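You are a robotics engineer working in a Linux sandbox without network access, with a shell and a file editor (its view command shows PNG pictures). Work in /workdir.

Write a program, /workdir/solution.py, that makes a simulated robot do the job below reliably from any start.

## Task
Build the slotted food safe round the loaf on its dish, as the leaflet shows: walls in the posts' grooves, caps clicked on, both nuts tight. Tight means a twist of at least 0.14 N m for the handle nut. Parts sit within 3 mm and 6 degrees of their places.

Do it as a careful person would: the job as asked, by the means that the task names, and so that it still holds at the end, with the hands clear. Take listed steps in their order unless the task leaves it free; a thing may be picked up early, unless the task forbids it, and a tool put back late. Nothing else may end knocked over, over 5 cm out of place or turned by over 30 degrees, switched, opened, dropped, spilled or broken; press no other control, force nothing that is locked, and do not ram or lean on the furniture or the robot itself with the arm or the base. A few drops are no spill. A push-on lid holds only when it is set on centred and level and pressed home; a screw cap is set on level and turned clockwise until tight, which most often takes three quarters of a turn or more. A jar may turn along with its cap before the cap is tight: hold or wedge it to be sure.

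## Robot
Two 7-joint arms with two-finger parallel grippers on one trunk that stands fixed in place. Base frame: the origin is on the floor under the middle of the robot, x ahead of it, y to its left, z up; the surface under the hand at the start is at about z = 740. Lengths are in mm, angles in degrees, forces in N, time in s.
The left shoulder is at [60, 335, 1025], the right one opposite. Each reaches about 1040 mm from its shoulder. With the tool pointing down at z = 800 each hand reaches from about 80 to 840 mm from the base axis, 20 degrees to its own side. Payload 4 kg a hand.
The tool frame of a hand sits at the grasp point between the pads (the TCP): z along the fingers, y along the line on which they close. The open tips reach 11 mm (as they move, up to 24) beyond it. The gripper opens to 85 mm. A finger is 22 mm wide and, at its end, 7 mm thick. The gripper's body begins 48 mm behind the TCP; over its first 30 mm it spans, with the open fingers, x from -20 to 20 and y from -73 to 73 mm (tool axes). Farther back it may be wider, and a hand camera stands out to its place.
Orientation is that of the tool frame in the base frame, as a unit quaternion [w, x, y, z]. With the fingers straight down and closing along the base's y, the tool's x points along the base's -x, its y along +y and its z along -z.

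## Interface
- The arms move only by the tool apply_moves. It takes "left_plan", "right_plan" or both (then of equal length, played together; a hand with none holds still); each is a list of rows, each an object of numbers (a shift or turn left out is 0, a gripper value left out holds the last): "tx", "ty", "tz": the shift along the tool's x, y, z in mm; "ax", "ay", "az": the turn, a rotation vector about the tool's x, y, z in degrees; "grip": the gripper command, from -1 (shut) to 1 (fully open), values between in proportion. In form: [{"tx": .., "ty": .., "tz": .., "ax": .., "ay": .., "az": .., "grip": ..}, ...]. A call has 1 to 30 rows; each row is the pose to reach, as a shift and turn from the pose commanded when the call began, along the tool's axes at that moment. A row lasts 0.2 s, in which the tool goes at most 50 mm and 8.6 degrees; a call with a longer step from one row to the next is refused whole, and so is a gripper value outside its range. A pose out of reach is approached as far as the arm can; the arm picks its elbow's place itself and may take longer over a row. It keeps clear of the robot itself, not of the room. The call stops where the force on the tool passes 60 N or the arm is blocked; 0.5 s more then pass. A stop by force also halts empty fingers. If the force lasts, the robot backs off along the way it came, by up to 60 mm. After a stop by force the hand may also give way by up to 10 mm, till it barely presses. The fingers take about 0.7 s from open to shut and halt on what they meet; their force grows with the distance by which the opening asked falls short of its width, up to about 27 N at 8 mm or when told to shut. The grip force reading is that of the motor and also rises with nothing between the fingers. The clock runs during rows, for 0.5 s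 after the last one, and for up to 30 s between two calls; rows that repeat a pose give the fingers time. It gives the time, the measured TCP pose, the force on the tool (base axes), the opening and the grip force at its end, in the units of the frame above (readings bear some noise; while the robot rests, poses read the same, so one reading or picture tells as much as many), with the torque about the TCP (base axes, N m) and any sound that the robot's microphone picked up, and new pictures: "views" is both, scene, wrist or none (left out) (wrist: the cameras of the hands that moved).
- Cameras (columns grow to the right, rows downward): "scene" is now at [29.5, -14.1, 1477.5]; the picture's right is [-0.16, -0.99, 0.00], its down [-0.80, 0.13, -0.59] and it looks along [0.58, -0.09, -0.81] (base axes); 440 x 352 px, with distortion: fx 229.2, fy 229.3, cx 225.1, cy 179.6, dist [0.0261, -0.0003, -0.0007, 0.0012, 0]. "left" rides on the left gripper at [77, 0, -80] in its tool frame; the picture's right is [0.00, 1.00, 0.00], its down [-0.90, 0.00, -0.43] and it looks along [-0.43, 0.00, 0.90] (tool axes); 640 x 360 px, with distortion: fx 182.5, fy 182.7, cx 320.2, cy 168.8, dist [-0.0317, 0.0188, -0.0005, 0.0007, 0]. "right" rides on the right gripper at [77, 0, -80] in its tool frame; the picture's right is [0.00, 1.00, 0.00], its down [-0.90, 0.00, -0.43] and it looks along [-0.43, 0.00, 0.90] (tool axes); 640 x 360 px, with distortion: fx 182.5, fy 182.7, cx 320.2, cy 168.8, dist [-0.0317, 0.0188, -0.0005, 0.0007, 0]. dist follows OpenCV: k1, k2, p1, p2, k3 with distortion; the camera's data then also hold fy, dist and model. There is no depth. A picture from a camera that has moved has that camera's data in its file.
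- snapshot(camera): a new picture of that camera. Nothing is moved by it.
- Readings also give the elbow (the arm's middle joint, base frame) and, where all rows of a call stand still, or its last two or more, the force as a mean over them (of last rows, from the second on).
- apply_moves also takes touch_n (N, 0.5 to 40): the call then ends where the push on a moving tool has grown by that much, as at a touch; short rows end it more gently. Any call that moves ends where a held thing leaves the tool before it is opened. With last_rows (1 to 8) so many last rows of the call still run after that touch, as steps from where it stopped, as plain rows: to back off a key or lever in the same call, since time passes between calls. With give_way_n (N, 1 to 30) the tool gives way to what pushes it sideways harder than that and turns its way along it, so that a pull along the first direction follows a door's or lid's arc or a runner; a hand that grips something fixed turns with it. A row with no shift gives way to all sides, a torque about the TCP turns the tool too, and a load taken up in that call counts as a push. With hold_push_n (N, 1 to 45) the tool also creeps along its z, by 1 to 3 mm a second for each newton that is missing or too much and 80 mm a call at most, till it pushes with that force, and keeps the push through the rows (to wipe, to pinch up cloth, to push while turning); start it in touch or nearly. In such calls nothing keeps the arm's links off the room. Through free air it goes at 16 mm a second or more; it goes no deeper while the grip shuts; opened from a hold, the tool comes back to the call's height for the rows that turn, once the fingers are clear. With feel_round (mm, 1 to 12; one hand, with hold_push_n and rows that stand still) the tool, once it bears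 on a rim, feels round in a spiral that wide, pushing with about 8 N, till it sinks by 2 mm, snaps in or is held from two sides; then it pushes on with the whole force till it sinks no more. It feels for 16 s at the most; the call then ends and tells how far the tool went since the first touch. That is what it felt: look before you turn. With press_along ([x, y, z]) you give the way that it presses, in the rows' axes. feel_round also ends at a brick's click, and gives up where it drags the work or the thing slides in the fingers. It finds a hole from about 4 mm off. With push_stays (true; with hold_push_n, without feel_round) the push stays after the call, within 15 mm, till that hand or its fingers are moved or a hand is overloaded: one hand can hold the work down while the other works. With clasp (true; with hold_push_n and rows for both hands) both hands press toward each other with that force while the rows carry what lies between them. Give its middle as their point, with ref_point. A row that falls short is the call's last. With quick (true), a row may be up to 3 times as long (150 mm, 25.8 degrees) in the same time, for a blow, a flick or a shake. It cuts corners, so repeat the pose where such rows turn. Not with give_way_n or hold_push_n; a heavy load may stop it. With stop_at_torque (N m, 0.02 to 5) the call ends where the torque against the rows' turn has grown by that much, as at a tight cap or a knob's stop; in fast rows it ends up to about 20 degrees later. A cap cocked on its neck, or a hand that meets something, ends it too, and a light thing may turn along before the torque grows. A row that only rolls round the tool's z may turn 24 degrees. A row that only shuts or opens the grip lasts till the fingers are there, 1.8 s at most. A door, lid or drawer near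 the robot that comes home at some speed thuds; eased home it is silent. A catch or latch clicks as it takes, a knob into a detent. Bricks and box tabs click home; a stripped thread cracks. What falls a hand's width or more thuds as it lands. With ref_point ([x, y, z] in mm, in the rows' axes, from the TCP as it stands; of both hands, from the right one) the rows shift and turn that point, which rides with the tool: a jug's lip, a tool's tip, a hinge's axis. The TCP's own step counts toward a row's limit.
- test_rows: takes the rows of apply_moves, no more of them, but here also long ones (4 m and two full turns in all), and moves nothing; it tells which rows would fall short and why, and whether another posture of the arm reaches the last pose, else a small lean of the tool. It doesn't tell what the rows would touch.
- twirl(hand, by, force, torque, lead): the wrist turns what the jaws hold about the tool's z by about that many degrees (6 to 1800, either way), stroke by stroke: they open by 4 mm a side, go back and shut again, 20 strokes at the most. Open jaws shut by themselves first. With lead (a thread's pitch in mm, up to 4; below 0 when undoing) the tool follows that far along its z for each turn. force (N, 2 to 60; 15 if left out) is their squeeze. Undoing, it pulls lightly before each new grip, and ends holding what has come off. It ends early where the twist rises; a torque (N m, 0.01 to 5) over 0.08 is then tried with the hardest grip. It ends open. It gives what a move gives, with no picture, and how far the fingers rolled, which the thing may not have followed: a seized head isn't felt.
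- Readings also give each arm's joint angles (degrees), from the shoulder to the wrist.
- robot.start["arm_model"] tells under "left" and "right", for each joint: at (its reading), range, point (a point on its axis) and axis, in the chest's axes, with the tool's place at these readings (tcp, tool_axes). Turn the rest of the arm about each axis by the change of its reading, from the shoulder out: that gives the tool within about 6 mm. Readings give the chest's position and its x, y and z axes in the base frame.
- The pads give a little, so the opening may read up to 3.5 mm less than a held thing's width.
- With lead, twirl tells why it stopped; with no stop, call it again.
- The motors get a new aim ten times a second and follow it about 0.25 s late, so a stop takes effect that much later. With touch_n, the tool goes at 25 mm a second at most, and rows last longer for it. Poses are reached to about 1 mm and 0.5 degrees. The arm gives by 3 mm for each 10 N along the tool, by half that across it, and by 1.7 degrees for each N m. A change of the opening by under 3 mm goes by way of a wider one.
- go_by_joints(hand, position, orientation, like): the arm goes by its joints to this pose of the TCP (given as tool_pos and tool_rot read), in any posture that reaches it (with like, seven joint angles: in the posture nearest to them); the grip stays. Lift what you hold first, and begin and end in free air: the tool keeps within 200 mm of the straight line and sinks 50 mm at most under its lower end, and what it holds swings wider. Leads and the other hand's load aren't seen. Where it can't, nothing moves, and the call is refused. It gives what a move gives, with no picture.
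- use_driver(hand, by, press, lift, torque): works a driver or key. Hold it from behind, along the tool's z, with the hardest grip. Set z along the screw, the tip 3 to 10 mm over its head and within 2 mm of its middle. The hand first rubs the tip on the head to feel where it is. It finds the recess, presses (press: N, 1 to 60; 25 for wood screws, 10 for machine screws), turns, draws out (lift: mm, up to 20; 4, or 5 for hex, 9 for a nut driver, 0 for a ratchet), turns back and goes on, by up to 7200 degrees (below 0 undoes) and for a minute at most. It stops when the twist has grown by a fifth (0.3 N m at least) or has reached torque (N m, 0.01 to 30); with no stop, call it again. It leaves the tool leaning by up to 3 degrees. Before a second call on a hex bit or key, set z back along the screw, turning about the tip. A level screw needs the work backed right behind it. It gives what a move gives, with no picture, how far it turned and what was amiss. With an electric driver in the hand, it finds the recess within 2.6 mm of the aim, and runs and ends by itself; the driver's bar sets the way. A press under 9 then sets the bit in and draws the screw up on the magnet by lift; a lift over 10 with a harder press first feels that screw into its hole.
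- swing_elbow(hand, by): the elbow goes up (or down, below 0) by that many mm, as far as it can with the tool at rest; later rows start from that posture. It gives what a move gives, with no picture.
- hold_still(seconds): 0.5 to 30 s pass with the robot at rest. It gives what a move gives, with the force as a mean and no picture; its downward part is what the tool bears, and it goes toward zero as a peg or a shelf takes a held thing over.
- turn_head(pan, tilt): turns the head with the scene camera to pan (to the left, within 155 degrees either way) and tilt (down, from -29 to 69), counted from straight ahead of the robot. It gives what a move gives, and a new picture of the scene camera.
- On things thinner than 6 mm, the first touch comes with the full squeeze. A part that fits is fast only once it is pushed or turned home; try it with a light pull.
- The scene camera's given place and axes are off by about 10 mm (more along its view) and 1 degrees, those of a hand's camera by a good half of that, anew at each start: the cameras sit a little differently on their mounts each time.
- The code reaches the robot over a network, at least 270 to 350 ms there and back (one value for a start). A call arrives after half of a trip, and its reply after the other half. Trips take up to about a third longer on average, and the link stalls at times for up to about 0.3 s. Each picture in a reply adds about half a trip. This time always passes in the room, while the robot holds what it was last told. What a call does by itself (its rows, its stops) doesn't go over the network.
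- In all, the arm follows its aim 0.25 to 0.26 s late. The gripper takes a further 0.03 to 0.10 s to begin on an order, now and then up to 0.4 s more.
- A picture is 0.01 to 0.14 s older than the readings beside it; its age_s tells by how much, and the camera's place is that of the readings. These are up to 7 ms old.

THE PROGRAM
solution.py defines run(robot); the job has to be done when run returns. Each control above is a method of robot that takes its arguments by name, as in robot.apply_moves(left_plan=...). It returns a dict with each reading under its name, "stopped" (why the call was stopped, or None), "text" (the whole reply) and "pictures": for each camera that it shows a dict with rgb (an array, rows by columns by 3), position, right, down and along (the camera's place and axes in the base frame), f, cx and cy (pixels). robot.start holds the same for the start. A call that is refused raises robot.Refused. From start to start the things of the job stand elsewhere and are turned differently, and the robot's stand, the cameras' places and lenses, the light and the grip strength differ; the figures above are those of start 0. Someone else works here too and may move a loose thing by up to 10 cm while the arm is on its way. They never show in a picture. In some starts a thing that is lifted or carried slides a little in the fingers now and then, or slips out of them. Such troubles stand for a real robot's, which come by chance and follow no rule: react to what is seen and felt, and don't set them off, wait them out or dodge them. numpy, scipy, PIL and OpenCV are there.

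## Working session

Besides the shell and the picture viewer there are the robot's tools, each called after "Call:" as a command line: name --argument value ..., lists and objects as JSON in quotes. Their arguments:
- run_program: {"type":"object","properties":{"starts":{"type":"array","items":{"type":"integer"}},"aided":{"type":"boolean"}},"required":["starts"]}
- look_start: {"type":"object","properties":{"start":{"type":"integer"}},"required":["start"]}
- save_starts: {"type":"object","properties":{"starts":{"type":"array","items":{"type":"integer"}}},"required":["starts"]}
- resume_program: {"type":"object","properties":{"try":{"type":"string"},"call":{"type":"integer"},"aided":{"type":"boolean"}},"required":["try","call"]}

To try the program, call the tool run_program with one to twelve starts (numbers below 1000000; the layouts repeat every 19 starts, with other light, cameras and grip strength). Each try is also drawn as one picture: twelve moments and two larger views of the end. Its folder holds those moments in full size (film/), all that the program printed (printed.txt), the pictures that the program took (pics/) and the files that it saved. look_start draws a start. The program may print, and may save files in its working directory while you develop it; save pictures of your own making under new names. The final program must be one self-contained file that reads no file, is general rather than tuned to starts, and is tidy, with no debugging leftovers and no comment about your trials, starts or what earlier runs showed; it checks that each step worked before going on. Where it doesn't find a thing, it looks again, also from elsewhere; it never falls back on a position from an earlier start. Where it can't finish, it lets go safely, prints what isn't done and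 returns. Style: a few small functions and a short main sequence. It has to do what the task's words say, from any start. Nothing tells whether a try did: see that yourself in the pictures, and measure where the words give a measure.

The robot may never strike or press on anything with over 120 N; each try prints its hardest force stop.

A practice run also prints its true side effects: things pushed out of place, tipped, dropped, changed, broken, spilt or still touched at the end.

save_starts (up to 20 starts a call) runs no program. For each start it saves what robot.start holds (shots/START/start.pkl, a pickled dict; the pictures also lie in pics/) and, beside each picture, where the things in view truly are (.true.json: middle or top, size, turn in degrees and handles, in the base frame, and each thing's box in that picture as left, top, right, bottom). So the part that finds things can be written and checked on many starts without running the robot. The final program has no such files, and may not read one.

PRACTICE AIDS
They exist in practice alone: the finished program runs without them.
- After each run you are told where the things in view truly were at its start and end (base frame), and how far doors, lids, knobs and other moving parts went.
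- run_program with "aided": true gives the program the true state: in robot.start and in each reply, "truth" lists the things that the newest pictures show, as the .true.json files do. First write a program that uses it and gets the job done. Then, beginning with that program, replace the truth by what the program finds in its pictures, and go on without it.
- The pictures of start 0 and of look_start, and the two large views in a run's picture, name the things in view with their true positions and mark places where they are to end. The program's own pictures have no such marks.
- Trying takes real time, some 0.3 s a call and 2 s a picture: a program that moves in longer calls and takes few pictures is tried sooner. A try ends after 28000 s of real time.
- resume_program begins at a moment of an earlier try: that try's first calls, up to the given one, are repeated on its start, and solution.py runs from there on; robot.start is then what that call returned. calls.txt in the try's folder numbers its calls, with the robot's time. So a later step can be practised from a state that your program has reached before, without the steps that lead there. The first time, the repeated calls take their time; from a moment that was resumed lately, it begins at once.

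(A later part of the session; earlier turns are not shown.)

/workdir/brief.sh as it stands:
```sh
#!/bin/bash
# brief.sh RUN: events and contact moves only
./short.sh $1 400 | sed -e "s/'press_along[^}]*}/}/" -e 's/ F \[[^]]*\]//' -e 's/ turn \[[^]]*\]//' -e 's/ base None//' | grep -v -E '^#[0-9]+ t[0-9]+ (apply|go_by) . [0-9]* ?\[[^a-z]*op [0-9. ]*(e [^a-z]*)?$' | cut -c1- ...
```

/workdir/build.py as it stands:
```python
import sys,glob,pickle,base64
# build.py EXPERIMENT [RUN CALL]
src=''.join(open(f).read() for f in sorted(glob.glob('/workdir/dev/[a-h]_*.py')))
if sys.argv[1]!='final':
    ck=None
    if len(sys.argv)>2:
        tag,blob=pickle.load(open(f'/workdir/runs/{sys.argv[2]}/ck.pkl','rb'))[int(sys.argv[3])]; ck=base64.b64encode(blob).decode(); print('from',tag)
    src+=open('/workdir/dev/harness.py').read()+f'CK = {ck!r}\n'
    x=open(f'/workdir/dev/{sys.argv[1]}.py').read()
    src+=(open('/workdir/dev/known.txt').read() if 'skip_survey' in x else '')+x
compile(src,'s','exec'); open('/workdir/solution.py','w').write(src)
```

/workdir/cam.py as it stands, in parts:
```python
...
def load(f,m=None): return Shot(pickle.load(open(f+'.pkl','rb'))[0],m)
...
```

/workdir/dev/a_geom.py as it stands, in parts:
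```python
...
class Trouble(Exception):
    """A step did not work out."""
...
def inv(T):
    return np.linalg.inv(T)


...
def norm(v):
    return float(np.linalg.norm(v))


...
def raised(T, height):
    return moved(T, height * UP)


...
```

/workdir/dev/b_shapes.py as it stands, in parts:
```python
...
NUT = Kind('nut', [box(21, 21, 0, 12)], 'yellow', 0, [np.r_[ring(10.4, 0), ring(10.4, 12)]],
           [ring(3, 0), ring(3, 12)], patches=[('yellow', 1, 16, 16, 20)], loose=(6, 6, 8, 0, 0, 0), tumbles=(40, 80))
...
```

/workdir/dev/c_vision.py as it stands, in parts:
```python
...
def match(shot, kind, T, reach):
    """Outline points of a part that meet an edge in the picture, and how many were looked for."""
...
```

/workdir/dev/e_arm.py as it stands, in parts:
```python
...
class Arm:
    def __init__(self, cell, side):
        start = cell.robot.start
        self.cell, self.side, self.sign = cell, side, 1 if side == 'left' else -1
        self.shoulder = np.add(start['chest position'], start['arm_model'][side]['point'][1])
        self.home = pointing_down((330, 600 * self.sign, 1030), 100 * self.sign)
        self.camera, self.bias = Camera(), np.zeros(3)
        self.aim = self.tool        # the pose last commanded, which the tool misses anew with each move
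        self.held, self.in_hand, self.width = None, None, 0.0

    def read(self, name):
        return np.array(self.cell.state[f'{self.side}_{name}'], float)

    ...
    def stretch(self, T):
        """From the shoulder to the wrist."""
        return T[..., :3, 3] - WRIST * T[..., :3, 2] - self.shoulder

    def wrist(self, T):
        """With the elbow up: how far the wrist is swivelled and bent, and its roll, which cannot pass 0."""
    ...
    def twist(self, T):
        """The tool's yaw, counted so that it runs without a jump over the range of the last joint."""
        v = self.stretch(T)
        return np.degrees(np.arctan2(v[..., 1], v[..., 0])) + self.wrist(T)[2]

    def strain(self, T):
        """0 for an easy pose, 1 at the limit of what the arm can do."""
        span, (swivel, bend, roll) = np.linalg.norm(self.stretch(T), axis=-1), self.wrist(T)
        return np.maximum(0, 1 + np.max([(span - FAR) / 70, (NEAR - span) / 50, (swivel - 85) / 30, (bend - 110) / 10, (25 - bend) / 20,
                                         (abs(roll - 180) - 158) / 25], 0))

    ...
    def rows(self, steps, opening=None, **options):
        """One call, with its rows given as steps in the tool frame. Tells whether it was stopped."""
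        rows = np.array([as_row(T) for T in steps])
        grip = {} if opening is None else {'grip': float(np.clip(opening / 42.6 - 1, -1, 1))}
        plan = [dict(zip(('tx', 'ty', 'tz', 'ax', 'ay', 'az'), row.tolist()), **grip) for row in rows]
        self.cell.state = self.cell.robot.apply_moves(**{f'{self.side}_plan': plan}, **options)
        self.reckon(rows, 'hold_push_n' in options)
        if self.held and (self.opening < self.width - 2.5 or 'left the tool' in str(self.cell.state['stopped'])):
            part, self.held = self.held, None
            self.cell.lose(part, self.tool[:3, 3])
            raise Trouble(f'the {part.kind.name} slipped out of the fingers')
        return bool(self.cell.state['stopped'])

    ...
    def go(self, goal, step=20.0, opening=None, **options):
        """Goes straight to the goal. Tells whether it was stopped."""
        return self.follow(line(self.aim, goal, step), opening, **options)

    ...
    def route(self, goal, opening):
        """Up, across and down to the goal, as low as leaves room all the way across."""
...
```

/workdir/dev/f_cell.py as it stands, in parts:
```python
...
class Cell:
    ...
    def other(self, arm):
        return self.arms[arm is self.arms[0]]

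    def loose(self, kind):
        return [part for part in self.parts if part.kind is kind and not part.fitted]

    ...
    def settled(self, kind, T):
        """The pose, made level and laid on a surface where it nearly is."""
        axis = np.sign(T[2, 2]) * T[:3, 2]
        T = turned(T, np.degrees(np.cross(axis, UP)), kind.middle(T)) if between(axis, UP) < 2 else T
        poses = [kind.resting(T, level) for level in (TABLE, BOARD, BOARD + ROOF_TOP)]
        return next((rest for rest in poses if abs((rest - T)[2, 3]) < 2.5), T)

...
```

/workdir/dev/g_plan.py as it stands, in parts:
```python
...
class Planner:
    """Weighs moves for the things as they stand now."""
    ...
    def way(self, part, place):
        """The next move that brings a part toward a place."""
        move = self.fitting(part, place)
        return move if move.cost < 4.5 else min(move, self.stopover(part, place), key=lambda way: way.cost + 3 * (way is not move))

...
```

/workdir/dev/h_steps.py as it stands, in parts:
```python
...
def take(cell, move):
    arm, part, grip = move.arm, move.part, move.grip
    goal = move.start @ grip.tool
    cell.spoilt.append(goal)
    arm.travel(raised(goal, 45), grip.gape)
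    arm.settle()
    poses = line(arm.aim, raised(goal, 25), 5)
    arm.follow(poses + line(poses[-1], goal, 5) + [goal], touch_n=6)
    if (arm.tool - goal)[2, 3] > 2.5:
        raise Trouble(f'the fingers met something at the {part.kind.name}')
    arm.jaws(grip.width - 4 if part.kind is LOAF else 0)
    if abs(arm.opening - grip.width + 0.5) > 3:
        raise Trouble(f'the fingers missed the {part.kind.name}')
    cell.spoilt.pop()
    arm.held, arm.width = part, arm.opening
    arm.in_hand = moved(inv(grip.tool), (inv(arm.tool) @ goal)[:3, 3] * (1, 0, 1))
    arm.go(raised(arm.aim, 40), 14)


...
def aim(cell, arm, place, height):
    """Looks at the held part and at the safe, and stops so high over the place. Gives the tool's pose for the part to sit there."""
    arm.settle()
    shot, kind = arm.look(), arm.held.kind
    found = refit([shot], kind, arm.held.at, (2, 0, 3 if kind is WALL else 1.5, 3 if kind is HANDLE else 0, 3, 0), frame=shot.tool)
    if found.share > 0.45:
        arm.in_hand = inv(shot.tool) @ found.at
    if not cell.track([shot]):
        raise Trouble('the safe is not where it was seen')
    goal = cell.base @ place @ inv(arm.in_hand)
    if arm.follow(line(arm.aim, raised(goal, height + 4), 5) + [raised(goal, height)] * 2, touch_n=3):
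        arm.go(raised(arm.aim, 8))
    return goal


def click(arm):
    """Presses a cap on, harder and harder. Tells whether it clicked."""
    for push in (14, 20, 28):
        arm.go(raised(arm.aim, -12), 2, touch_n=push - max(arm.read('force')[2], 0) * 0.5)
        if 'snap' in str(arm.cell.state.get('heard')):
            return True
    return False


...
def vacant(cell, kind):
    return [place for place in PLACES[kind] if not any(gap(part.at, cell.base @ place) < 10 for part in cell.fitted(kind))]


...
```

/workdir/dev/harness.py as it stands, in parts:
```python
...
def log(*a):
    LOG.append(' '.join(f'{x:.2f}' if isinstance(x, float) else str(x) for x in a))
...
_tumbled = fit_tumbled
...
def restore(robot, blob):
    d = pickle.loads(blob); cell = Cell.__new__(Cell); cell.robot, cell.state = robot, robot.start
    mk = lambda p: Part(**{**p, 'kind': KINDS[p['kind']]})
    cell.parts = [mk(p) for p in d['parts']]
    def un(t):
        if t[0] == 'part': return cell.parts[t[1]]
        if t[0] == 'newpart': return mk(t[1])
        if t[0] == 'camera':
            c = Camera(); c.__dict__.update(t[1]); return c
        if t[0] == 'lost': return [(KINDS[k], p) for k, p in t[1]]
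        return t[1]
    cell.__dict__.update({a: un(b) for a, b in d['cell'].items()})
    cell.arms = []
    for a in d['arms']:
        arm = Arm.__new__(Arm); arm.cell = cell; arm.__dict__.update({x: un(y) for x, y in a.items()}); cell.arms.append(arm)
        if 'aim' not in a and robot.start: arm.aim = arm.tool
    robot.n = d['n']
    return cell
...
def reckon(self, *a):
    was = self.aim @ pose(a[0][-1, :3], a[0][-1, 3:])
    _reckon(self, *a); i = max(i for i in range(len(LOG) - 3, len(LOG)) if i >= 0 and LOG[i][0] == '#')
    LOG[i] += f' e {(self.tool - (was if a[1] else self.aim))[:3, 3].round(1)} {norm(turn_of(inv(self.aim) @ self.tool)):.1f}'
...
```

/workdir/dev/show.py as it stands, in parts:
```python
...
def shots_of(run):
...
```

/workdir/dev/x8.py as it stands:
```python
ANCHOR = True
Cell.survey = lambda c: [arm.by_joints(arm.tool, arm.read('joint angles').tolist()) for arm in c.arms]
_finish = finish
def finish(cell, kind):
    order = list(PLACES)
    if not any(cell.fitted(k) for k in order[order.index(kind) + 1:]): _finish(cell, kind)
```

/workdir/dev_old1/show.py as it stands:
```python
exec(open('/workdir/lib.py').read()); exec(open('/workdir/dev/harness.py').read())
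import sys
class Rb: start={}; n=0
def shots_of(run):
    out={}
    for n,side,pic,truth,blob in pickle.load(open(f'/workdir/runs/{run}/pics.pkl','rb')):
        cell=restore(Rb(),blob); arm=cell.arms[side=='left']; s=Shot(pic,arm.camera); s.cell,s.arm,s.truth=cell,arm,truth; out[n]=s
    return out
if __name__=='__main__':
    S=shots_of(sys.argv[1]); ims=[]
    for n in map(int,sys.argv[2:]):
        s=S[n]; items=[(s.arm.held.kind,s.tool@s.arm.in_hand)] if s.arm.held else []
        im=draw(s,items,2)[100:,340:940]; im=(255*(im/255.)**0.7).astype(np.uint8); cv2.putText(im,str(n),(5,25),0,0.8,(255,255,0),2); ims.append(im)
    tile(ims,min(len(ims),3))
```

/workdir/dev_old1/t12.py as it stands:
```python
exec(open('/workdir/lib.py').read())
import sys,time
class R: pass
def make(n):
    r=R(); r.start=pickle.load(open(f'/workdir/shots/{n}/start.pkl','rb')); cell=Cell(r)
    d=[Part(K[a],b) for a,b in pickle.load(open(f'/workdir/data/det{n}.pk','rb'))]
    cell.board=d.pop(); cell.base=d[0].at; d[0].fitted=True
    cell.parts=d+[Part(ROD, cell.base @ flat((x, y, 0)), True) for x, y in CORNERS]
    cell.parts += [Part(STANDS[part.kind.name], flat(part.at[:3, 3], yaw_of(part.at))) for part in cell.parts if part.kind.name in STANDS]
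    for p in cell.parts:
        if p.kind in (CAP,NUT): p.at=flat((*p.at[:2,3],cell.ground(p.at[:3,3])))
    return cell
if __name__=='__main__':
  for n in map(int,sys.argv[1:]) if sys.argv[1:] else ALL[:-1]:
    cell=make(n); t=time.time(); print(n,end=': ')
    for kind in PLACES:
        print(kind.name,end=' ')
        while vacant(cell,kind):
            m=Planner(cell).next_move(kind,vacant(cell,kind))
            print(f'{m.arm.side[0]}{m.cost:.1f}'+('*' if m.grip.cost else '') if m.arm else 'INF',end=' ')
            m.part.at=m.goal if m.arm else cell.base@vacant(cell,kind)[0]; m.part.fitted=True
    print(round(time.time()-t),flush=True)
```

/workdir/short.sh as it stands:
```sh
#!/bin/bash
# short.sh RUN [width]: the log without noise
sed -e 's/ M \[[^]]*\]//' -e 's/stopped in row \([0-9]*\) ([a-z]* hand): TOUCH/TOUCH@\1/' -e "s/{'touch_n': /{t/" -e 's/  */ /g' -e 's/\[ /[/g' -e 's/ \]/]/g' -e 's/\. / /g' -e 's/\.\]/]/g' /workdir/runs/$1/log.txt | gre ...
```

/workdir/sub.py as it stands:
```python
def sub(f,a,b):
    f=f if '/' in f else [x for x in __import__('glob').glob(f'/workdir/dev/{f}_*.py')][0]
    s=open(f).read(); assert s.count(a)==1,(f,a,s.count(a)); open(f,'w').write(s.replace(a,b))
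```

View /workdir/v/a.png

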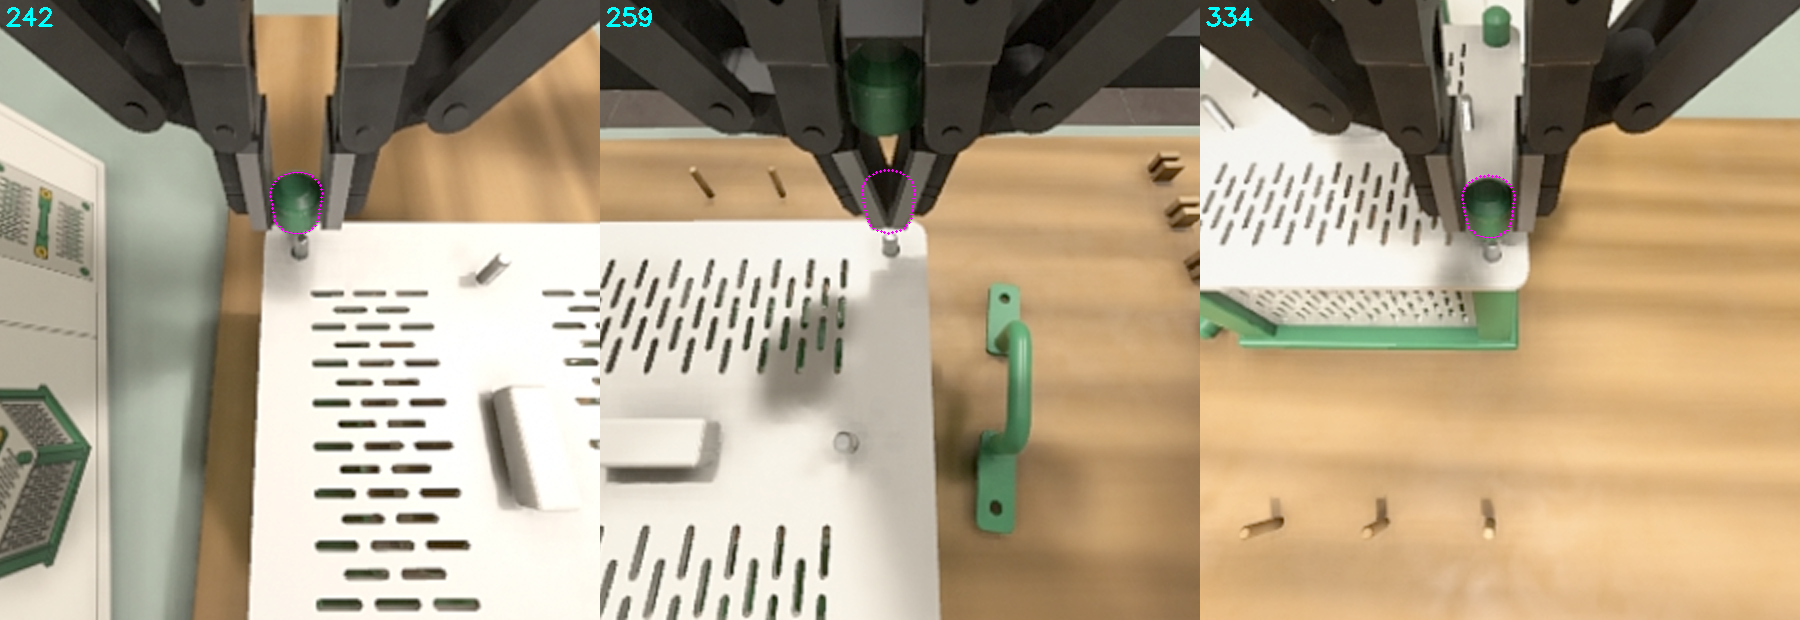

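```bash
cd /workdir && cat > /tmp/e.py <<'E'
from sub import sub
sub('e','''        self.held, self.in_hand, self.width = None, None, 0.0
''','''        self.held, self.in_hand, self.width, self.clicked = None, None, 0.0, False
''')
sub('e','''        self.reckon(rows, 'hold_push_n' in options)
''','''        self.reckon(rows, 'hold_push_n' in options)
        self.clicked = 'snap' in str(self.cell.state.get('heard')) or self.clicked
''')
sub('h','''    arm.held, arm.width = part, arm.opening
''','''    arm.held, arm.width, arm.clicked = part, arm.opening, False
''')
sub('h','''        arm.go(raised(arm.aim, -12), 2, touch_n=push - max(arm.read('force')[2], 0) * 0.5)
        if 'snap' in str(arm.cell.state.get('heard')):
            return True
    return False
''','''        if not arm.clicked:
            arm.go(raised(arm.aim, -12), 2, touch_n=push - max(arm.read('force')[2], 0) * 0.5)
    return arm.clicked
''')
sub('h','''        arm.in_hand = inv(shot.tool) @ found.at
''','''        arm.in_hand = inv(shot.tool) @ found.at
    elif found.share < 0.2 and found.shown > 10:
        raise Trouble(f'the {kind.name} has slid in the fingers')
''')
sub('/workdir/dev/harness.py',"        if 'aim' not in a and robot.start","        arm.__dict__.setdefault('clicked', False)\n        if 'aim' not in a and robot.start")
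E
PYTHONPATH=/workdir python3 /tmp/e.py; cp dev/x8.py dev/x9.py; echo "del PLACES[CAP]" >> dev/x9.py; python3 build.py x9 020_start120 231
```

```text
from roof
```

Call:
resume_program --try "020_start120" --call 231 --aided true

```text
start 120: the program ran to its end; ended at 846 s after 107 calls; force stops 0; side effects: none; picture: runs/022_start120/film.png
truly, at the start (base frame, mm): cake dish middle [397.0, -270.0, 758.0], turned -86.0 degrees; carrot cake loaf middle [480.0, -486.0, 770.0], turned 47.0 degrees; corner post middle [387.0, 30.0, 792.0], turned -90.0 degrees; corner post middle [387.0, -28.0, 792.0], turned -180.0 degrees; corner post middle [387.0, -86.0, 792.0], turned 90.0 degrees; corner post middle [387.0, -144.0, 792.0], turned 0.0 degrees; slotted wall middle [369.0, 270.0, 792.0], turned -90.0 degrees; slotted wall middle [414.0, 270.0, 792.0], turned -90.0 degrees; slotted wall middle [459.0, 270.0, 792.0], turned -90.0 degrees; slotted wall middle [504.0, 270.0, 792.0], turned -90.0 degrees; slotted roof middle [587.0, -305.0, 761.0], turned -87.0 degrees; bow handle middle [542.0, 69.0, 776.0], turned -9.0 degrees; rod cap middle [721.0, 374.0, 748.0], turned 81.0 degrees; rod cap middle [721.0, 198.0, 748.0], turned 130.0 degrees; rod cap middle [477.0, 402.0, 748.0], turned 154.0 degrees; rod cap middle [358.0, 73.0, 758.0], turned -35.0 degrees
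truly, at the end (base frame, mm): carrot cake loaf middle [573.0, -71.0, 786.0], turned -91.0 degrees; corner post middle [498.0, 5.0, 804.0], turned -89.0 degrees; corner post middle [647.0, -147.0, 804.0], turned 88.0 degrees; corner post middle [648.0, 3.0, 804.0], turned 179.0 degrees; corner post middle [496.0, -146.0, 804.0], turned -1.0 degrees; slotted wall middle [647.0, -72.0, 804.0], turned -90.0 degrees; slotted wall middle [573.0, 4.0, 804.0], turned -1.0 degrees; slotted wall middle [497.0, -71.0, 804.0], turned -91.0 degrees; slotted roof middle [572.0, -70.0, 858.0], turned -91.0 degrees; bow handle middle [573.0, -71.0, 877.0], turned 89.0 degrees; rod cap middle [721.0, 374.0, 748.0], turned 81.0 degrees; rod cap middle [721.0, 198.0, 748.0], turned 130.0 degrees; rod cap middle [477.0, 402.0, 748.0], turned 154.0 degrees; handle nut middle [573.0, -8.0, 869.0], turned 178.0 degrees; handle nut middle [665.0, 344.0, 760.0], turned 48.0 degrees
Trouble: the nut slipped out of the fingers
Trouble: the left hand did not get through: None
Trouble: the left hand did not get through: None
Trouble: the left hand did not get through: None
Trouble: the left hand did not get through: None
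Not done: nut (the left hand did not get through: None)
```

```bash
cd /workdir; ./brief.sh 022_start120 190 | head -70
```

```text
SIGHT handle left 1.03 [542.7 69 750.2]
 fit handle share 0.76 390 shift [-0.7 -0.1 -0.4] at [542 68.9 749.7] yaw 170.80
 VS handle [-0.1 -0.1 -0.5 -0.2 0 0]
TAKE handle left 0.66 grip 0.50 [541.9 68.9 750] tilt 0.00 lean 15.00 -> [0 -0 101 0 0 180] lean 15.00
#241 t594 apply l 11 {t6} [541.8 72.8 808.6] op 24.70 0.00 e [-0.7 0 0.8] 0.3
 fit handle share 0.63 171 shift [0.4 -0.3 -0.2] at [573.3 -72.8 885.1] yaw -90.51
 fit handle share 0.63 175 shift [-0.1 -0.4 1.2] at [572.8 -72.9 886.4] yaw -91.22
 fit roof share 1.00 271 shift [-0.5 -0.3 -0] at [572.7 -71.8 847] yaw -90.35
#246 t605 apply l 4 {t3} [567.7 -72.9 934.5] op 11.50 22.80 e [-1.3 -0.8 -0.5] 0.2
 VS handle [0 -0.4 -0.4 0.5 0.9 1] base [0.7 -0.8 -0 0.6 0 0]
 off [-1.27 -0.8]
#247 t610 apply l 19 {t2.5} [568.8 -72.6 921.9] op 11.50 23.10 e [-0.2 -0.5 0.4] 0.2
#248 t612 apply l 9 {t6} [569.3 -72.8 909.9] op 11.50 22.70 TOUCH@8 e [0.3 -0.7 -0] 0.3
HEIGHT -0.07 off [0.33 -0.7]
 fit roof share 1.00 274 shift [-0 0.1 0] at [572.7 -71.7 847] yaw -90.43
 fit handle share 0.78 147 shift [0 -0.4 -0] at [572.7 -72.1 851] yaw -91.01
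 VS handle [-0.3 0.3 -0.5 0.6 0 0] base [0.7 -0.7 -0 0.6 0 0]
== CK 251 handle wall 83 cpu 2
SIGHT nut left 0.47 [538.4 249.4 750]
 tumbled nut share 0.77 104 mid [538 248.8 756.2] was [538.4 249.4 756] tilt 2.77 yaw 176.09
 VS nut [-0 -0.2 0.5 0 2.8 0] base [0.7 -0.7 -0 0.6 0 0]
TAKE nut left 0.79 grip 0.54 [538.2 248.7 750.5] tilt 2.77 lean 10.20 -> [62 -0 113 0 0 180] lean 12.00
#257 t632 apply l 10 {t6} [542 251 779.9] op 33.50 0.10 e [0.5 0.1 0.7] 0.2
 fit nut share 0.80 64 shift [-0 -0.7 -1] at [573.5 -10 885.4] yaw -90.54
 fit roof share 0.86 225 shift [-0.1 0.1 -0] at [572.6 -71.5 847] yaw -90.44
#263 t642 apply l 3 {t3} [572.4 -4.7 907.6] op 21.80 22.80 e [-0.7 -0.5 0.7] 0.1
 VS nut [0.5 -0.8 -0.6 0 2 3] base [0.6 -0.5 -0 0.6 0 0]
 off [-0.74 -0.52]
#264 t646 apply l 12 {t6} [573 -4.1 892.9] op 21.80 22.20 TOUCH@11 e [-0.1 0.1 0] 0.1
HEIGHT -0.53 off [-0.14 0.08]
 fit roof share 0.83 235 shift [-0.3 0.6 -0] at [572.3 -70.9 847] yaw -90.52
 fit nut share 0.94 52 shift [-0.1 0.1 0.3] at [572.8 -8.9 863] yaw -90.50
 VS nut [-0.1 -0.9 -0.3 0 0 0] base [0.3 0.1 -0 0.5 0 0]
== CK 267 nut wall 144 cpu 4
SIGHT nut None inf [610.1 381.9 740]
 tumbled nut share 1.00 77 mid [609.4 384.1 749.8] was [610.1 381.9 746] tilt 91.04 yaw -21.64
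 VS nut [-0.6 -0.9 0.5 0 91 90]
TAKE nut left 1.56 grip 1.00 [608.9 378.1 750.6] tilt 91.04 lean 56.12 -> STOP [201 -18 0 -0 -0 -179] lean 35.00
#274 t675 apply l 10 {t6} [609.5 404.4 763.2] op 34.30 0.20 e [-0.8 -0.1 0.4] 0.3
SET_DOWN [592.3 130.2 750]
!! TROUBLE in set_down the left hand did not get through: None
SET_DOWN [608.9 378.1 750.6]
#279 t690 apply l 30 [605.5 330.3 824.9] op 0.00 18.00 stopped in row 18 (left hand): the held thing left the tool; the commanded pose is now the measured one e [0 0 0] 0.0
!! TROUBLE in set_down the nut slipped out of the fingers
LET_GO
 fit roof share 1.00 945 shift [0.6 0.3 -0] at [572.9 -70.6 847] yaw -90.56
 fit nut share 0.40 118 shift [-0.1 -0.4 3.4] at [665.5 343.3 753.4] yaw 152.38
SIGHT nut left 1.25 [665.5 343.3 750]
 tumbled nut share 0.88 76 mid [664.8 343.6 760.2] was [665.5 343.3 756] tilt 90.80 yaw 73.11
 VS nut None
TAKE nut left 3.97 grip 2.07 [669.2 339.5 760.4] tilt 89.20 lean 31.24 -> STOP [201 -17 0 0 0 -29] lean 58.00
!! TROUBLE in take the left hand did not get through: None
LET_GO
 fit roof share 1.00 940 shift [-0 0 -0] at [572.9 -70.6 847] yaw -90.59
SIGHT nut None inf [660.4 347.6 760.6]
!! TROUBLE in sight the left hand did not get through: None
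LET_GO
 fit roof share 1.00 939 shift [0 -0 -0] at [572.9 -70.6 847] yaw -90.59
SIGHT nut None inf [660.4 347.6 760.6]
!! TROUBLE in sight the left hand did not get through: None
LET_GO
 fit roof share 0.99 947 shift [-0.1 0.1 -0] at [572.8 -70.5 847] yaw -90.61
SIGHT nut None inf [660.4 347.6 760.6]
!! TROUBLE in sight the left hand did not get through: None
LET_GO
== CK 338 end wall 505 cpu 13
```

```bash
cd /workdir && ./short.sh 022_start120 220 | sed -n '/^TAKE nut left 1.56/,$p' | grep -E '^#|!!|SET|TEXT' | head -50; sed -n '/^27[3-9]/p;/^30[0-9]/p' runs/022_start120/calls.txt | cut -c1-200
```

```text
#272 t667 apply l 27 [611 396 812.1] F [0.1 0.6 0.3] op 34.30 0.00 e [0.8 -0.1 0] 0.4
#273 t672 apply l 19 [610.7 405.5 807.7] F [-0.1 -0.3 -0.5] op 34.30 0.10 e [0.4 1 -0.1] 0.2
#274 t675 apply l 10 {t6} [609.5 404.4 763.2] F [-0.2 -0.8 2] op 34.30 0.20 e [-0.8 -0.1 0.4] 0.3
#275 t677 apply l 1 [609.2 405.4 763.2] F [-1.9 1.1 3.5] op 20.80 22.30 e [-1.1 0.9 0.4] 0.4
#276 t678 apply l 3 [611 405.6 801.9] F [0.4 0.1 0.2] op 20.80 22.90 e [0.7 1.1 -0.9] 0.3
SET_DOWN [592.3 130.2 750]
#277 t685 apply l 29 [596 222.8 825.4] F [0.2 0 0.5] op 20.40 22.20 e [0 0 0] 0.0
#278 t686 apply l 12 [596.2 222.1 826.1] F [0.5 -1.2 -0.2] op 20.40 22.40 e [0 0 0] 0.0
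!! TROUBLE in set_down the left hand did not get through: None
SET_DOWN [608.9 378.1 750.6]
#279 t690 apply l 30 [605.5 330.3 824.9] F [-0.1 2.2 -0.3] op 0.00 18.00 stopped in row 18 (left hand): the held thing left the tool; the commanded pose is now the measured one e [0 0 0] 0.0
!! TROUBLE in set_down the nut slipped out of the fingers
#280 t692 apply l 5 [604.3 329 874.9] F [0 1 -0.4] op 20.10 0.00 e [-1.2 -1.3 0] 0.1
#281 t697 apply l 16 [328.9 598.8 1031.7] F [-0.3 -0.5 0.2] op 20.10 0.00 e [-1 -1.8 1.7] 0.3
#282 t702 apply r 20 [573.5 -71.6 979.4] F [-0.5 0.6 0.2] op 84.70 0.10 e [1.7 -0.8 -0.3] 0.2
#284 t707 apply r 15 [574 -72.3 979.3] F [-0.3 0.2 -1.3] op 84.70 0.10 e [2.2 -1.5 -0.4] 0.3
#286 t713 apply r 25 [573.5 -71.6 979.3] F [0.5 -0.1 0.3] op 84.70 0.00 e [1.7 -0.7 -0.4] 0.4
#288 t719 apply r 19 [328.8 -602.1 1028.6] F [-0.4 -0.2 0.5] op 84.70 0.10 e [-0.7 -2.2 -1.1] 0.1
#289 t723 apply l 16 [603.9 328.6 917.8] F [0.7 -0.4 -0.3] op 84.60 0.00 e [-1.6 -1.7 -2.2] 0.3
#291 t728 apply l 15 [604.7 328.4 919.5] F [0.2 0.1 0] op 84.60 0.00 e [-0.8 -1.8 -0.4] 0.2
#293 t731 apply l 15 [604.8 327.8 920] F [0 1.1 -0.3] op 84.60 0.00 e [0 0 0] 0.0
#295 t736 apply l 14 [667.3 348.8 823.8] F [1.1 0.6 -0.7] op 33.50 0.00 e [-0.2 1 0.3] 0.3
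#297 t740 apply l 15 [667.1 346.8 822] F [0.2 1.2 -0.1] op 33.50 0.10 e [0 0 0] 0.0
#299 t744 apply l 18 [667.2 346.6 822.9] F [1.3 -0.3 -0.5] op 33.50 0.10 e [0 0 0] 0.0
!! TROUBLE in take the left hand did not get through: None
#300 t746 apply l 5 [666.9 345.6 846.3] F [0.3 0.3 0] op 39.50 0.30 e [0 0 0] 0.0
#301 t748 apply l 22 [665.5 344.7 862.3] F [0.7 0.1 -0.2] op 39.50 0.00 e [0 0 0] 0.0
#302 t752 apply r 20 [574.4 -72.2 977.7] F [0.4 0.1 0.1] op 84.70 0.10 e [2 -1.7 -2] 0.1
#304 t754 apply l 21 [665.1 344.7 883.2] F [-0.7 0.8 0.2] op 39.50 0.10 e [0 0 0] 0.0
#305 t758 apply r 15 [574.7 -71.4 978.1] F [-0.2 0.3 -0.4] op 84.70 0.20 e [2.2 -0.9 -1.7] 0.1
#307 t761 apply l 21 [662.8 349.9 919.6] F [0.4 -0.1 -0.7] op 39.50 0.10 e [0 0 0] 0.0
#308 t766 apply r 25 [573.6 -72.1 978.9] F [0.5 0.2 0.1] op 84.70 0.00 e [1.2 -1.6 -0.9] 0.1
#310 t772 apply r 19 [331.6 -601.3 1030.1] F [0 0.5 -0.4] op 84.70 0.10 e [2.1 -1.4 0.4] 0.2
#311 t773 apply l 9 [661.5 349.6 919.3] F [-0.1 -0.6 0.3] op 39.50 0.00 e [0 0 0] 0.0
!! TROUBLE in sight the left hand did not get through: None
#312 t775 apply l 5 [660.3 350.6 938.7] F [0.3 -1.3 -0.6] op 45.70 0.00 e [0 0 0] 0.0
#313 t776 apply l 20 [657.2 349.2 957.7] F [1 -0.9 0.1] op 45.70 0.00 e [0 0 0] 0.0
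#314 t781 apply r 20 [574 -71.6 978.8] F [-1.2 0.2 0.1] op 84.70 0.00 e [1.6 -1.1 -0.9] 0.3
#316 t783 apply l 19 [656.7 350.1 970.4] F [-0.4 -0.5 0.5] op 45.70 0.00 e [0 0 0] 0.0
#317 t787 apply r 15 [575.6 -71.7 978.5] F [-0.7 0.5 0] op 84.70 0.00 e [3.2 -1.3 -1.2] 0.1
#319 t789 apply l 19 [653.1 350.6 988.7] F [0 0.5 0.2] op 45.70 0.10 e [0 0 0] 0.0
#320 t795 apply r 25 [574.2 -71.3 978.7] F [1 -0.4 0.1] op 84.70 0.10 e [1.7 -0.9 -1.1] 0.2
#322 t800 apply r 19 [327.7 -600.2 1029.8] F [0.4 0.5 -0.2] op 84.70 0.00 e [-1.8 -0.3 -0] 0.3
#323 t802 apply l 11 [652.5 350.7 988.6] F [-0.1 1.3 -0.3] op 39.80 0.10 e [0 0 0] 0.0
!! TROUBLE in sight the left hand did not get through: None
#324 t803 apply l 5 [651.3 352.3 999.9] F [0.2 0.1 -0.5] op 45.70 0.00 e [0 0 0] 0.0
#325 t804 apply l 18 [650.2 352.3 1009.5] F [-0.4 0.5 0.1] op 45.70 0.10 e [0 0 0] 0.0
#326 t809 apply r 20 [573.1 -71.3 974.5] F [-0.5 0 -0.4] op 84.70 0.00 e [0.6 -0.8 -5.3] 0.1
#328 t811 apply l 18 [648.3 353.5 1018.8] F [0 0.1 -0.5] op 45.70 0.00 e [0 0 0] 0.0
#329 t816 apply r 17 [575.1 -70.5 977.6] F [-0.6 0 -0.3] op 84.70 0.10 e [2.6 -0 -2.3] 0.1
273 672.2 s apply_moves
274 675.2 s apply_moves
275 676.6 s apply_moves
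276 678.1 s apply_moves
277 684.8 s apply_moves
278 686.0 s apply_moves
279 690.3 s apply_moves
300 746.5 s apply_moves
301 747.6 s apply_moves
302 752.5 s apply_moves
303 752.8 s snapshot
304 754.2 s apply_moves
305 758.1 s apply_moves
306 758.5 s snapshot
307 760.6 s apply_moves
308 766.4 s apply_moves
309 766.8 s snapshot
```

View /workdir/runs/022_start120/film.png

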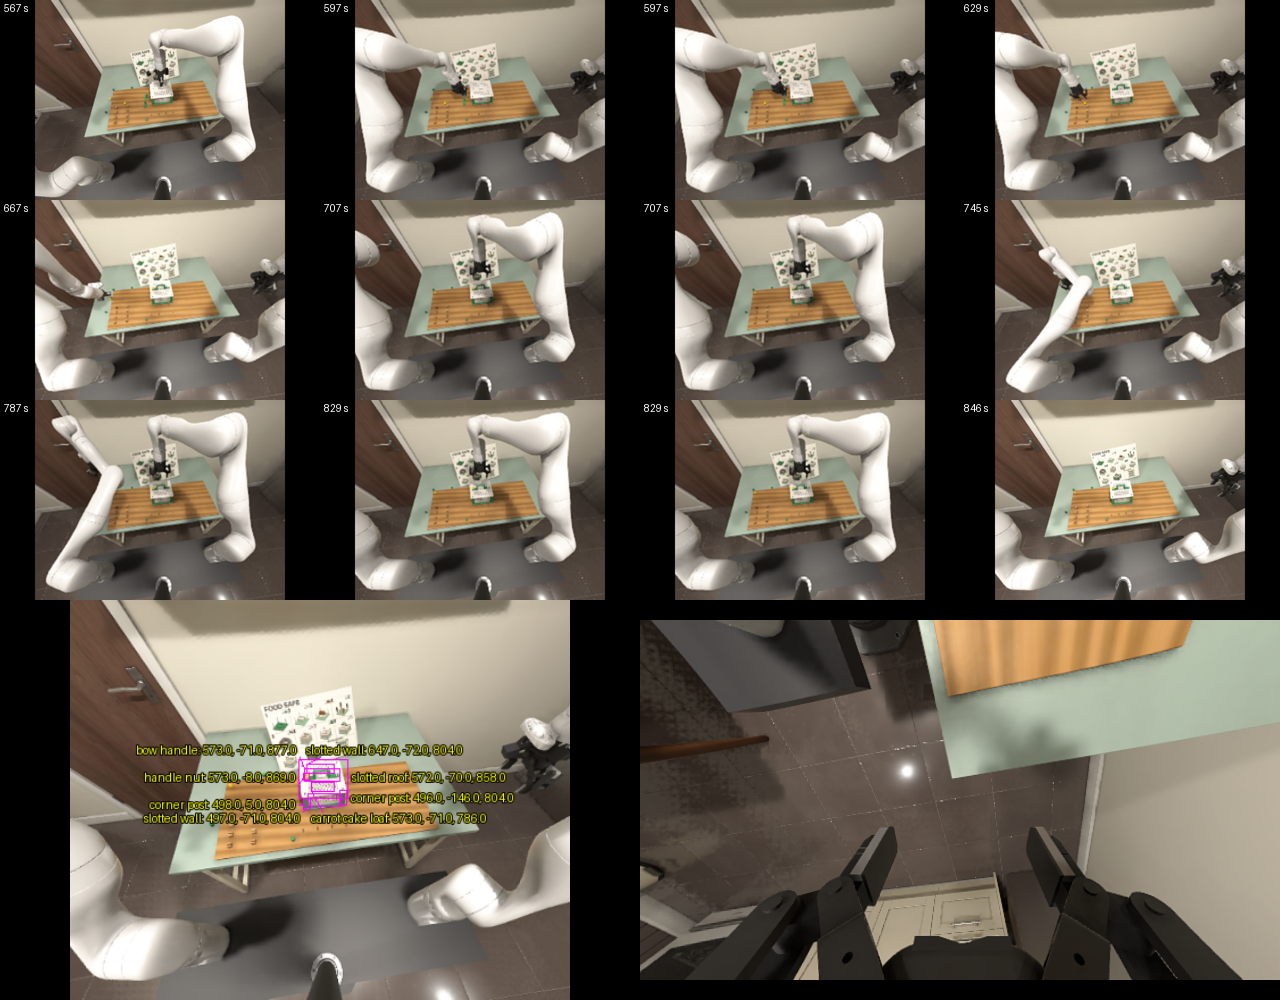

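```bash
cd /workdir && cat > dev/t34.py <<'E'
exec(open('/workdir/dev/show.py').read().split("if __name__")[0])
st=pickle.load(open('shots/10/start.pkl','rb'))
m=st['arm_model']['left']
for k in m: print(k,np.array(m[k]).round(2).tolist())
S=shots_of('022_start120'); s=S[271]; cell=s.cell; arm=s.arm
cell.state={**st}
def setpose(arm,T,op):
    cell.state[arm.side+'_tool_pos']=T[:3,3]-arm.bias; cell.state[arm.side+'_tool_rot']=np.roll(Rotation.from_matrix(T[:3,:3]).as_quat(),1); cell.state[arm.side+'_opening']=op; arm.aim=T
setpose(arm,s.tool,40); setpose(cell.other(arm),cell.other(arm).home,85)
part=cell.loose(NUT)[0]; part.at=cell.settled(NUT,_tumbled([S[269],S[271]],NUT,part.at).at)
mv=Planner(cell).way(part,vacant(cell,NUT)[0]); print(mv.cost)
def show(poses):
    for T in poses[::2]+poses[-1:]: print(T[:3,3].round(),'z',T[:3,2],'span %.0f'%norm(arm.stretch(T)),np.round(arm.wrist(T)),'twist %.0f strain %.2f'%(arm.twist(T),arm.strain(T)))
g=raised(mv.start@mv.grip.tool,45); show(arm.route(g,34)); print()
setpose(arm,g,21); g=raised(mv.goal@mv.grip.tool,30); show(arm.route(g,None))
E
python3 dev/t34.py
```

```text
at [-37.79, 23.47, -66.13, 81.17, 21.36, 88.88, 153.08]
range [[-175.0, 175.0], [-126.0, 126.0], [-175.0, 175.0], [2.0, 145.0], [-175.0, 175.0], [-117.0, 117.0], [-175.0, 175.0]]
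point [[60.0, 330.0, -128.4], [56.7, 334.2, 0.0], [119.0, 390.6, 193.0], [182.6, 436.7, 388.3], [365.9, 337.2, 386.7], [460.3, 289.1, 384.8], [460.3, 288.9, 217.3]]
axis [[0.0, 0.0, -1.0], [-0.61, 0.79, 0.0], [0.31, 0.24, 0.92], [0.41, 0.83, -0.36], [0.89, -0.45, -0.02], [0.45, 0.89, -0.0], [0.0, -0.0, -1.0]]Traceback (most recent call last):
  File "/workdir/dev/t34.py", line 4, in <module>
    for k in m: print(k,np.array(m[k]).round(2).tolist())
                        ~~~~~~~~~~~~~~~~~~~~^^^
numpy._core._exceptions._UFuncOutputCastingError: Cannot cast ufunc 'multiply' output from dtype('float64') to dtype('bool') with casting rule 'same_kind'
```

```bash
cd /workdir && sed -i 's/^for k in m: print.*/print({k:m[k] for k in m if k not in ("at","range","point","axis")})/' dev/t34.py && python3 dev/t34.py
```

```text
{'slides': [False, False, False, False, False, False, False], 'tcp': [460.5, 288.8, 75.3], 'tool_axes': [[-1.0, -0.0009, -0.001], [-0.0009, 1.0, -0.0006], [0.001, -0.0006, -1.0]]}
1.5615432462950158
[611. 382. 812.] z [ 0.  0. -1.] span 564 [  0.  52. 335.] twist 340 strain 0.89
[611. 383. 812.] z [-0.04  0.02 -1.  ] span 577 [  2.  56. 324.] twist 329 strain 0.44
[611. 384. 812.] z [-0.07  0.05 -1.  ] span 586 [  4.  59. 314.] twist 317 strain 0.04
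[611. 385. 812.] z [-0.09  0.1  -0.99] span 591 [  7.  61. 305.] twist 307 strain 0.00
[611. 386. 812.] z [-0.09  0.16 -0.98] span 590 [ 10.  61. 296.] twist 296 strain 0.00
[611. 387. 812.] z [-0.07  0.22 -0.97] span 583 [ 15.  59. 288.] twist 287 strain 0.00
[611. 388. 812.] z [-0.02  0.27 -0.96] span 570 [ 19.  56. 281.] twist 278 strain 0.00
[611. 389. 812.] z [ 0.04  0.32 -0.95] span 550 [ 24.  50. 274.] twist 270 strain 0.00
[611. 390. 812.] z [ 0.12  0.34 -0.93] span 525 [ 31.  44. 269.] twist 264 strain 0.07
[611. 391. 812.] z [ 0.22  0.34 -0.91] span 495 [ 39.  36. 266.] twist 260 strain 0.47
[611. 392. 812.] z [ 0.32  0.32 -0.89] span 463 [ 50.  27. 266.] twist 261 strain 0.92
[611. 393. 812.] z [ 0.41  0.26 -0.87] span 432 [ 69.  18. 273.] twist 270 strain 1.37
[611. 394. 812.] z [ 0.5   0.18 -0.85] span 404 [111.  11. 301.] twist 302 strain 1.88
[611. 396. 812.] z [ 0.56  0.07 -0.82] span 385 [175.  12. 350.] twist 356 strain 4.01
[611. 397. 812.] z [ 0.6  -0.05 -0.79] span 378 [146.  19.  13.] twist 25 strain 3.02
[610. 398. 812.] z [ 0.61 -0.19 -0.77] span 386 [120.  26.  22.] twist 41 strain 2.16
[610. 399. 812.] z [ 0.59 -0.34 -0.73] span 411 [99. 34. 28.] twist 52 strain 1.45
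[610. 400. 812.] z [ 0.52 -0.48 -0.7 ] span 448 [81. 43. 32.] twist 61 strain 0.87
[610. 401. 812.] z [ 0.43 -0.61 -0.67] span 495 [67. 54. 35.] twist 66 strain 0.47
[610. 402. 812.] z [ 0.3  -0.72 -0.63] span 547 [57. 65. 37.] twist 69 strain 0.39
[610. 403. 812.] z [ 0.14 -0.79 -0.6 ] span 601 [50. 78. 38.] twist 70 strain 0.35
[610. 404. 812.] z [-0.04 -0.83 -0.56] span 655 [44. 93. 39.] twist 69 strain 0.30
[610. 404. 808.] z [-0.04 -0.83 -0.56] span 655 [44. 92. 39.] twist 69 strain 0.31
[610. 404. 808.] z [-0.04 -0.83 -0.56] span 655 [44. 92. 39.] twist 69 strain 0.31

[610. 404. 828.] z [-0.04 -0.83 -0.56] span 654 [44. 93. 40.] twist 70 strain 0.27
[609. 388. 828.] z [ 0.11 -0.77 -0.63] span 596 [48. 77. 42.] twist 71 strain 0.21
[608. 372. 828.] z [ 0.23 -0.67 -0.71] span 543 [52. 63. 45.] twist 72 strain 0.07
[607. 356. 828.] z [ 0.31 -0.56 -0.77] span 498 [57. 50. 52.] twist 75 strain 0.05
[606. 341. 828.] z [ 0.35 -0.43 -0.83] span 467 [59. 38. 63.] twist 80 strain 0.37
[605. 325. 828.] z [ 0.36 -0.31 -0.88] span 452 [54. 28. 82.] twist 93 strain 0.86
[604. 309. 828.] z [ 0.34 -0.2  -0.92] span 454 [ 36.  23. 115.] twist 120 strain 1.11
[603. 293. 828.] z [ 0.28 -0.11 -0.95] span 471 [ 15.  25. 151.] twist 150 strain 0.99
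[602. 277. 828.] z [ 0.2  -0.05 -0.98] span 496 [  4.  33. 176.] twist 171 strain 0.61
[600. 262. 828.] z [ 0.12 -0.02 -0.99] span 525 [  1.  42. 192.] twist 185 strain 0.15
[599. 246. 828.] z [ 0.03 -0.03 -1.  ] span 553 [  2.  51. 204.] twist 195 strain 0.00
[598. 230. 828.] z [-0.05 -0.07 -1.  ] span 576 [  5.  58. 213.] twist 205 strain 0.00
[597. 214. 828.] z [-0.12 -0.14 -0.98] span 592 [ 10.  63. 222.] twist 214 strain 0.00
[596. 198. 828.] z [-0.15 -0.23 -0.96] span 599 [ 15.  66. 229.] twist 223 strain 0.00
[595. 182. 828.] z [-0.15 -0.33 -0.93] span 595 [ 22.  66. 236.] twist 231 strain 0.00
[594. 167. 828.] z [-0.12 -0.43 -0.89] span 581 [ 30.  62. 240.] twist 237 strain 0.00
[593. 151. 828.] z [-0.05 -0.53 -0.85] span 556 [ 39.  57. 242.] twist 240 strain 0.00
[592. 143. 828.] z [-0.   -0.57 -0.82] span 540 [ 45.  54. 241.] twist 240 strain 0.00
[592. 143. 806.] z [-0.   -0.57 -0.82] span 538 [ 47.  52. 239.] twist 237 strain 0.00
```

```bash
cd /workdir && python3 - <<'E'
import re,collections
tot=collections.Counter(); cnt=collections.Counter()
for run in ('016_start120','020_start120','021_start120'):
    last=None
    for l in open(f'runs/{run}/log.txt'):
        m=re.match(r'#(\d+) t(\d+) (\S+) ([lr]) (\d*) ?(\{[^}]*\})?',l)
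        if m:
            t=int(m[2]); n=int(m[5] or 0); k='joints' if m[3]!='apply' else 'touch' if m[6] else 'long' if n>6 else 'short'
            if last is not None: tot[k]+=t-last; cnt[k]+=1; tot['rows '+k]+=n*0.2
            last=t
print(tot,cnt)
E
cat dev/fake.py | head -80
```

```text
Counter({'long': 1189, 'rows long': 824.7999999999998, 'touch': 516, 'rows touch': 336.00000000000006, 'short': 249, 'rows short': 76.2, 'joints': 73, 'rows joints': 0.0}) Counter({'long': 243, 'touch': 148, 'short': 111, 'joints': 41})
exec(open('/workdir/dev/t12.py').read().split("if __name__")[0])
n=int(sys.argv[1]); FAIL=float(sys.argv[2]) if sys.argv[2:] else 0
c0=make(n); tumble(c0,n); rng=np.random.default_rng(int(sys.argv[3]) if sys.argv[3:] else 0)
def fit(shots,kind,T,*a,**k): return Fit(T.copy(),0 if rng.random()<FAIL/3 else 90,100)
def fit_tumbled(shots,kind,T):
    t=tilt_of(T)
    return Fit(kind.resting(flat(T[:3,3]),BOARD) if 1<t<25 else T,90,100)
def detect(shots,kind,count,chart,known): yield Fit(flat((400+rng.random()*50,-250+rng.random()*50,BOARD)),90,100)
exec(open('/workdir/dev/harness.py').read()); CK=None
class Fake:
    class Refused(Exception): pass
    def __init__(s):
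        s.start=c0.robot.start; s.st={k:v for k,v in s.start.items() if k!='truth'}; s.st['text']=''; s.st['stopped']=None; s.k=0; s.t=0
    def T(s,h):
        T=pose(s.st[h+'_tool_pos']); T[:3,:3]=Rotation.from_quat(np.roll(s.st[h+'_tool_rot'],-1)).as_matrix(); return T
    def set(s,h,T): s.st={**s.st,h+'_tool_pos':T[:3,3].tolist(),h+'_tool_rot':np.roll(Rotation.from_matrix(T[:3,:3]).as_quat(),1).tolist(),'time_s':s.t}
    def apply_moves(s,**k):
        h='left' if 'left_plan' in k else 'right'; rows=k[h+'_plan']; assert 1<=len(rows)<=30; prev=np.eye(4); s.t+=.85+.2*len(rows)
        for r in rows:
            P=pose([r[a] for a in('tx','ty','tz')],[r[a] for a in('ax','ay','az')]); d=vec(inv(prev)@P); prev=P
            assert norm(d[:3])<=50 and (norm(d[3:])<=8.6 or norm(d[:5])<1e-6 and abs(d[5])<=24),d
        s.set(h,s.T(h)@P); s.st['stopped']=None; s.st['heard']='snap'
        if 'grip' in r:
            o=(r['grip']+1)*42.6; near=[p for p in c0.parts if p.kind in KIT and p.distance(carry(s.T(h),[[0,0,15]]))<6]
            if near and o<s.st[h+'_opening']: o=max(o,GRIPS[min(near,key=lambda p:(not p.fitted and 0,p.distance(carry(s.T(h),[[0,0,18]])))).kind][0].width)
            s.st[h+'_opening']=o
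        if 'stop_at_torque' in k:
            s.k+=1
            if s.k%20==0: s.st['stopped']='torque'; s.st[h+'_wrist_torque']=[0,0,.22]
        if rng.random()<FAIL/5: s.st['stopped']='the held thing left the tool'
        return s.st
    def go_by_joints(s,hand,position,orientation,like):
        s.st={**s.st,hand+'_tool_pos':position,hand+'_tool_rot':orientation}; return s.st
    def snapshot(s,camera):
        P=s.T(camera)@HAND_CAMERA; s.t+=.5
        return {**s.st,'pictures':{camera:{**s.start['pictures'][camera],'position':P[:3,3],'right':P[:3,0],'down':P[:3,1],'along':P[:3,2]}}}
spy=Spy(Fake()); c0.robot=spy; spy.cell=c0; T0=time.time()
Cell.survey=lambda c:[a.unwind() for a in c.arms]
experiment(c0); print('t',spy.r.t,'calls',spy.n,'pics',len(spy.pics),'cpu',time.process_time()); open('/tmp/fake.log','w').write('\n'.join(LOG))
```

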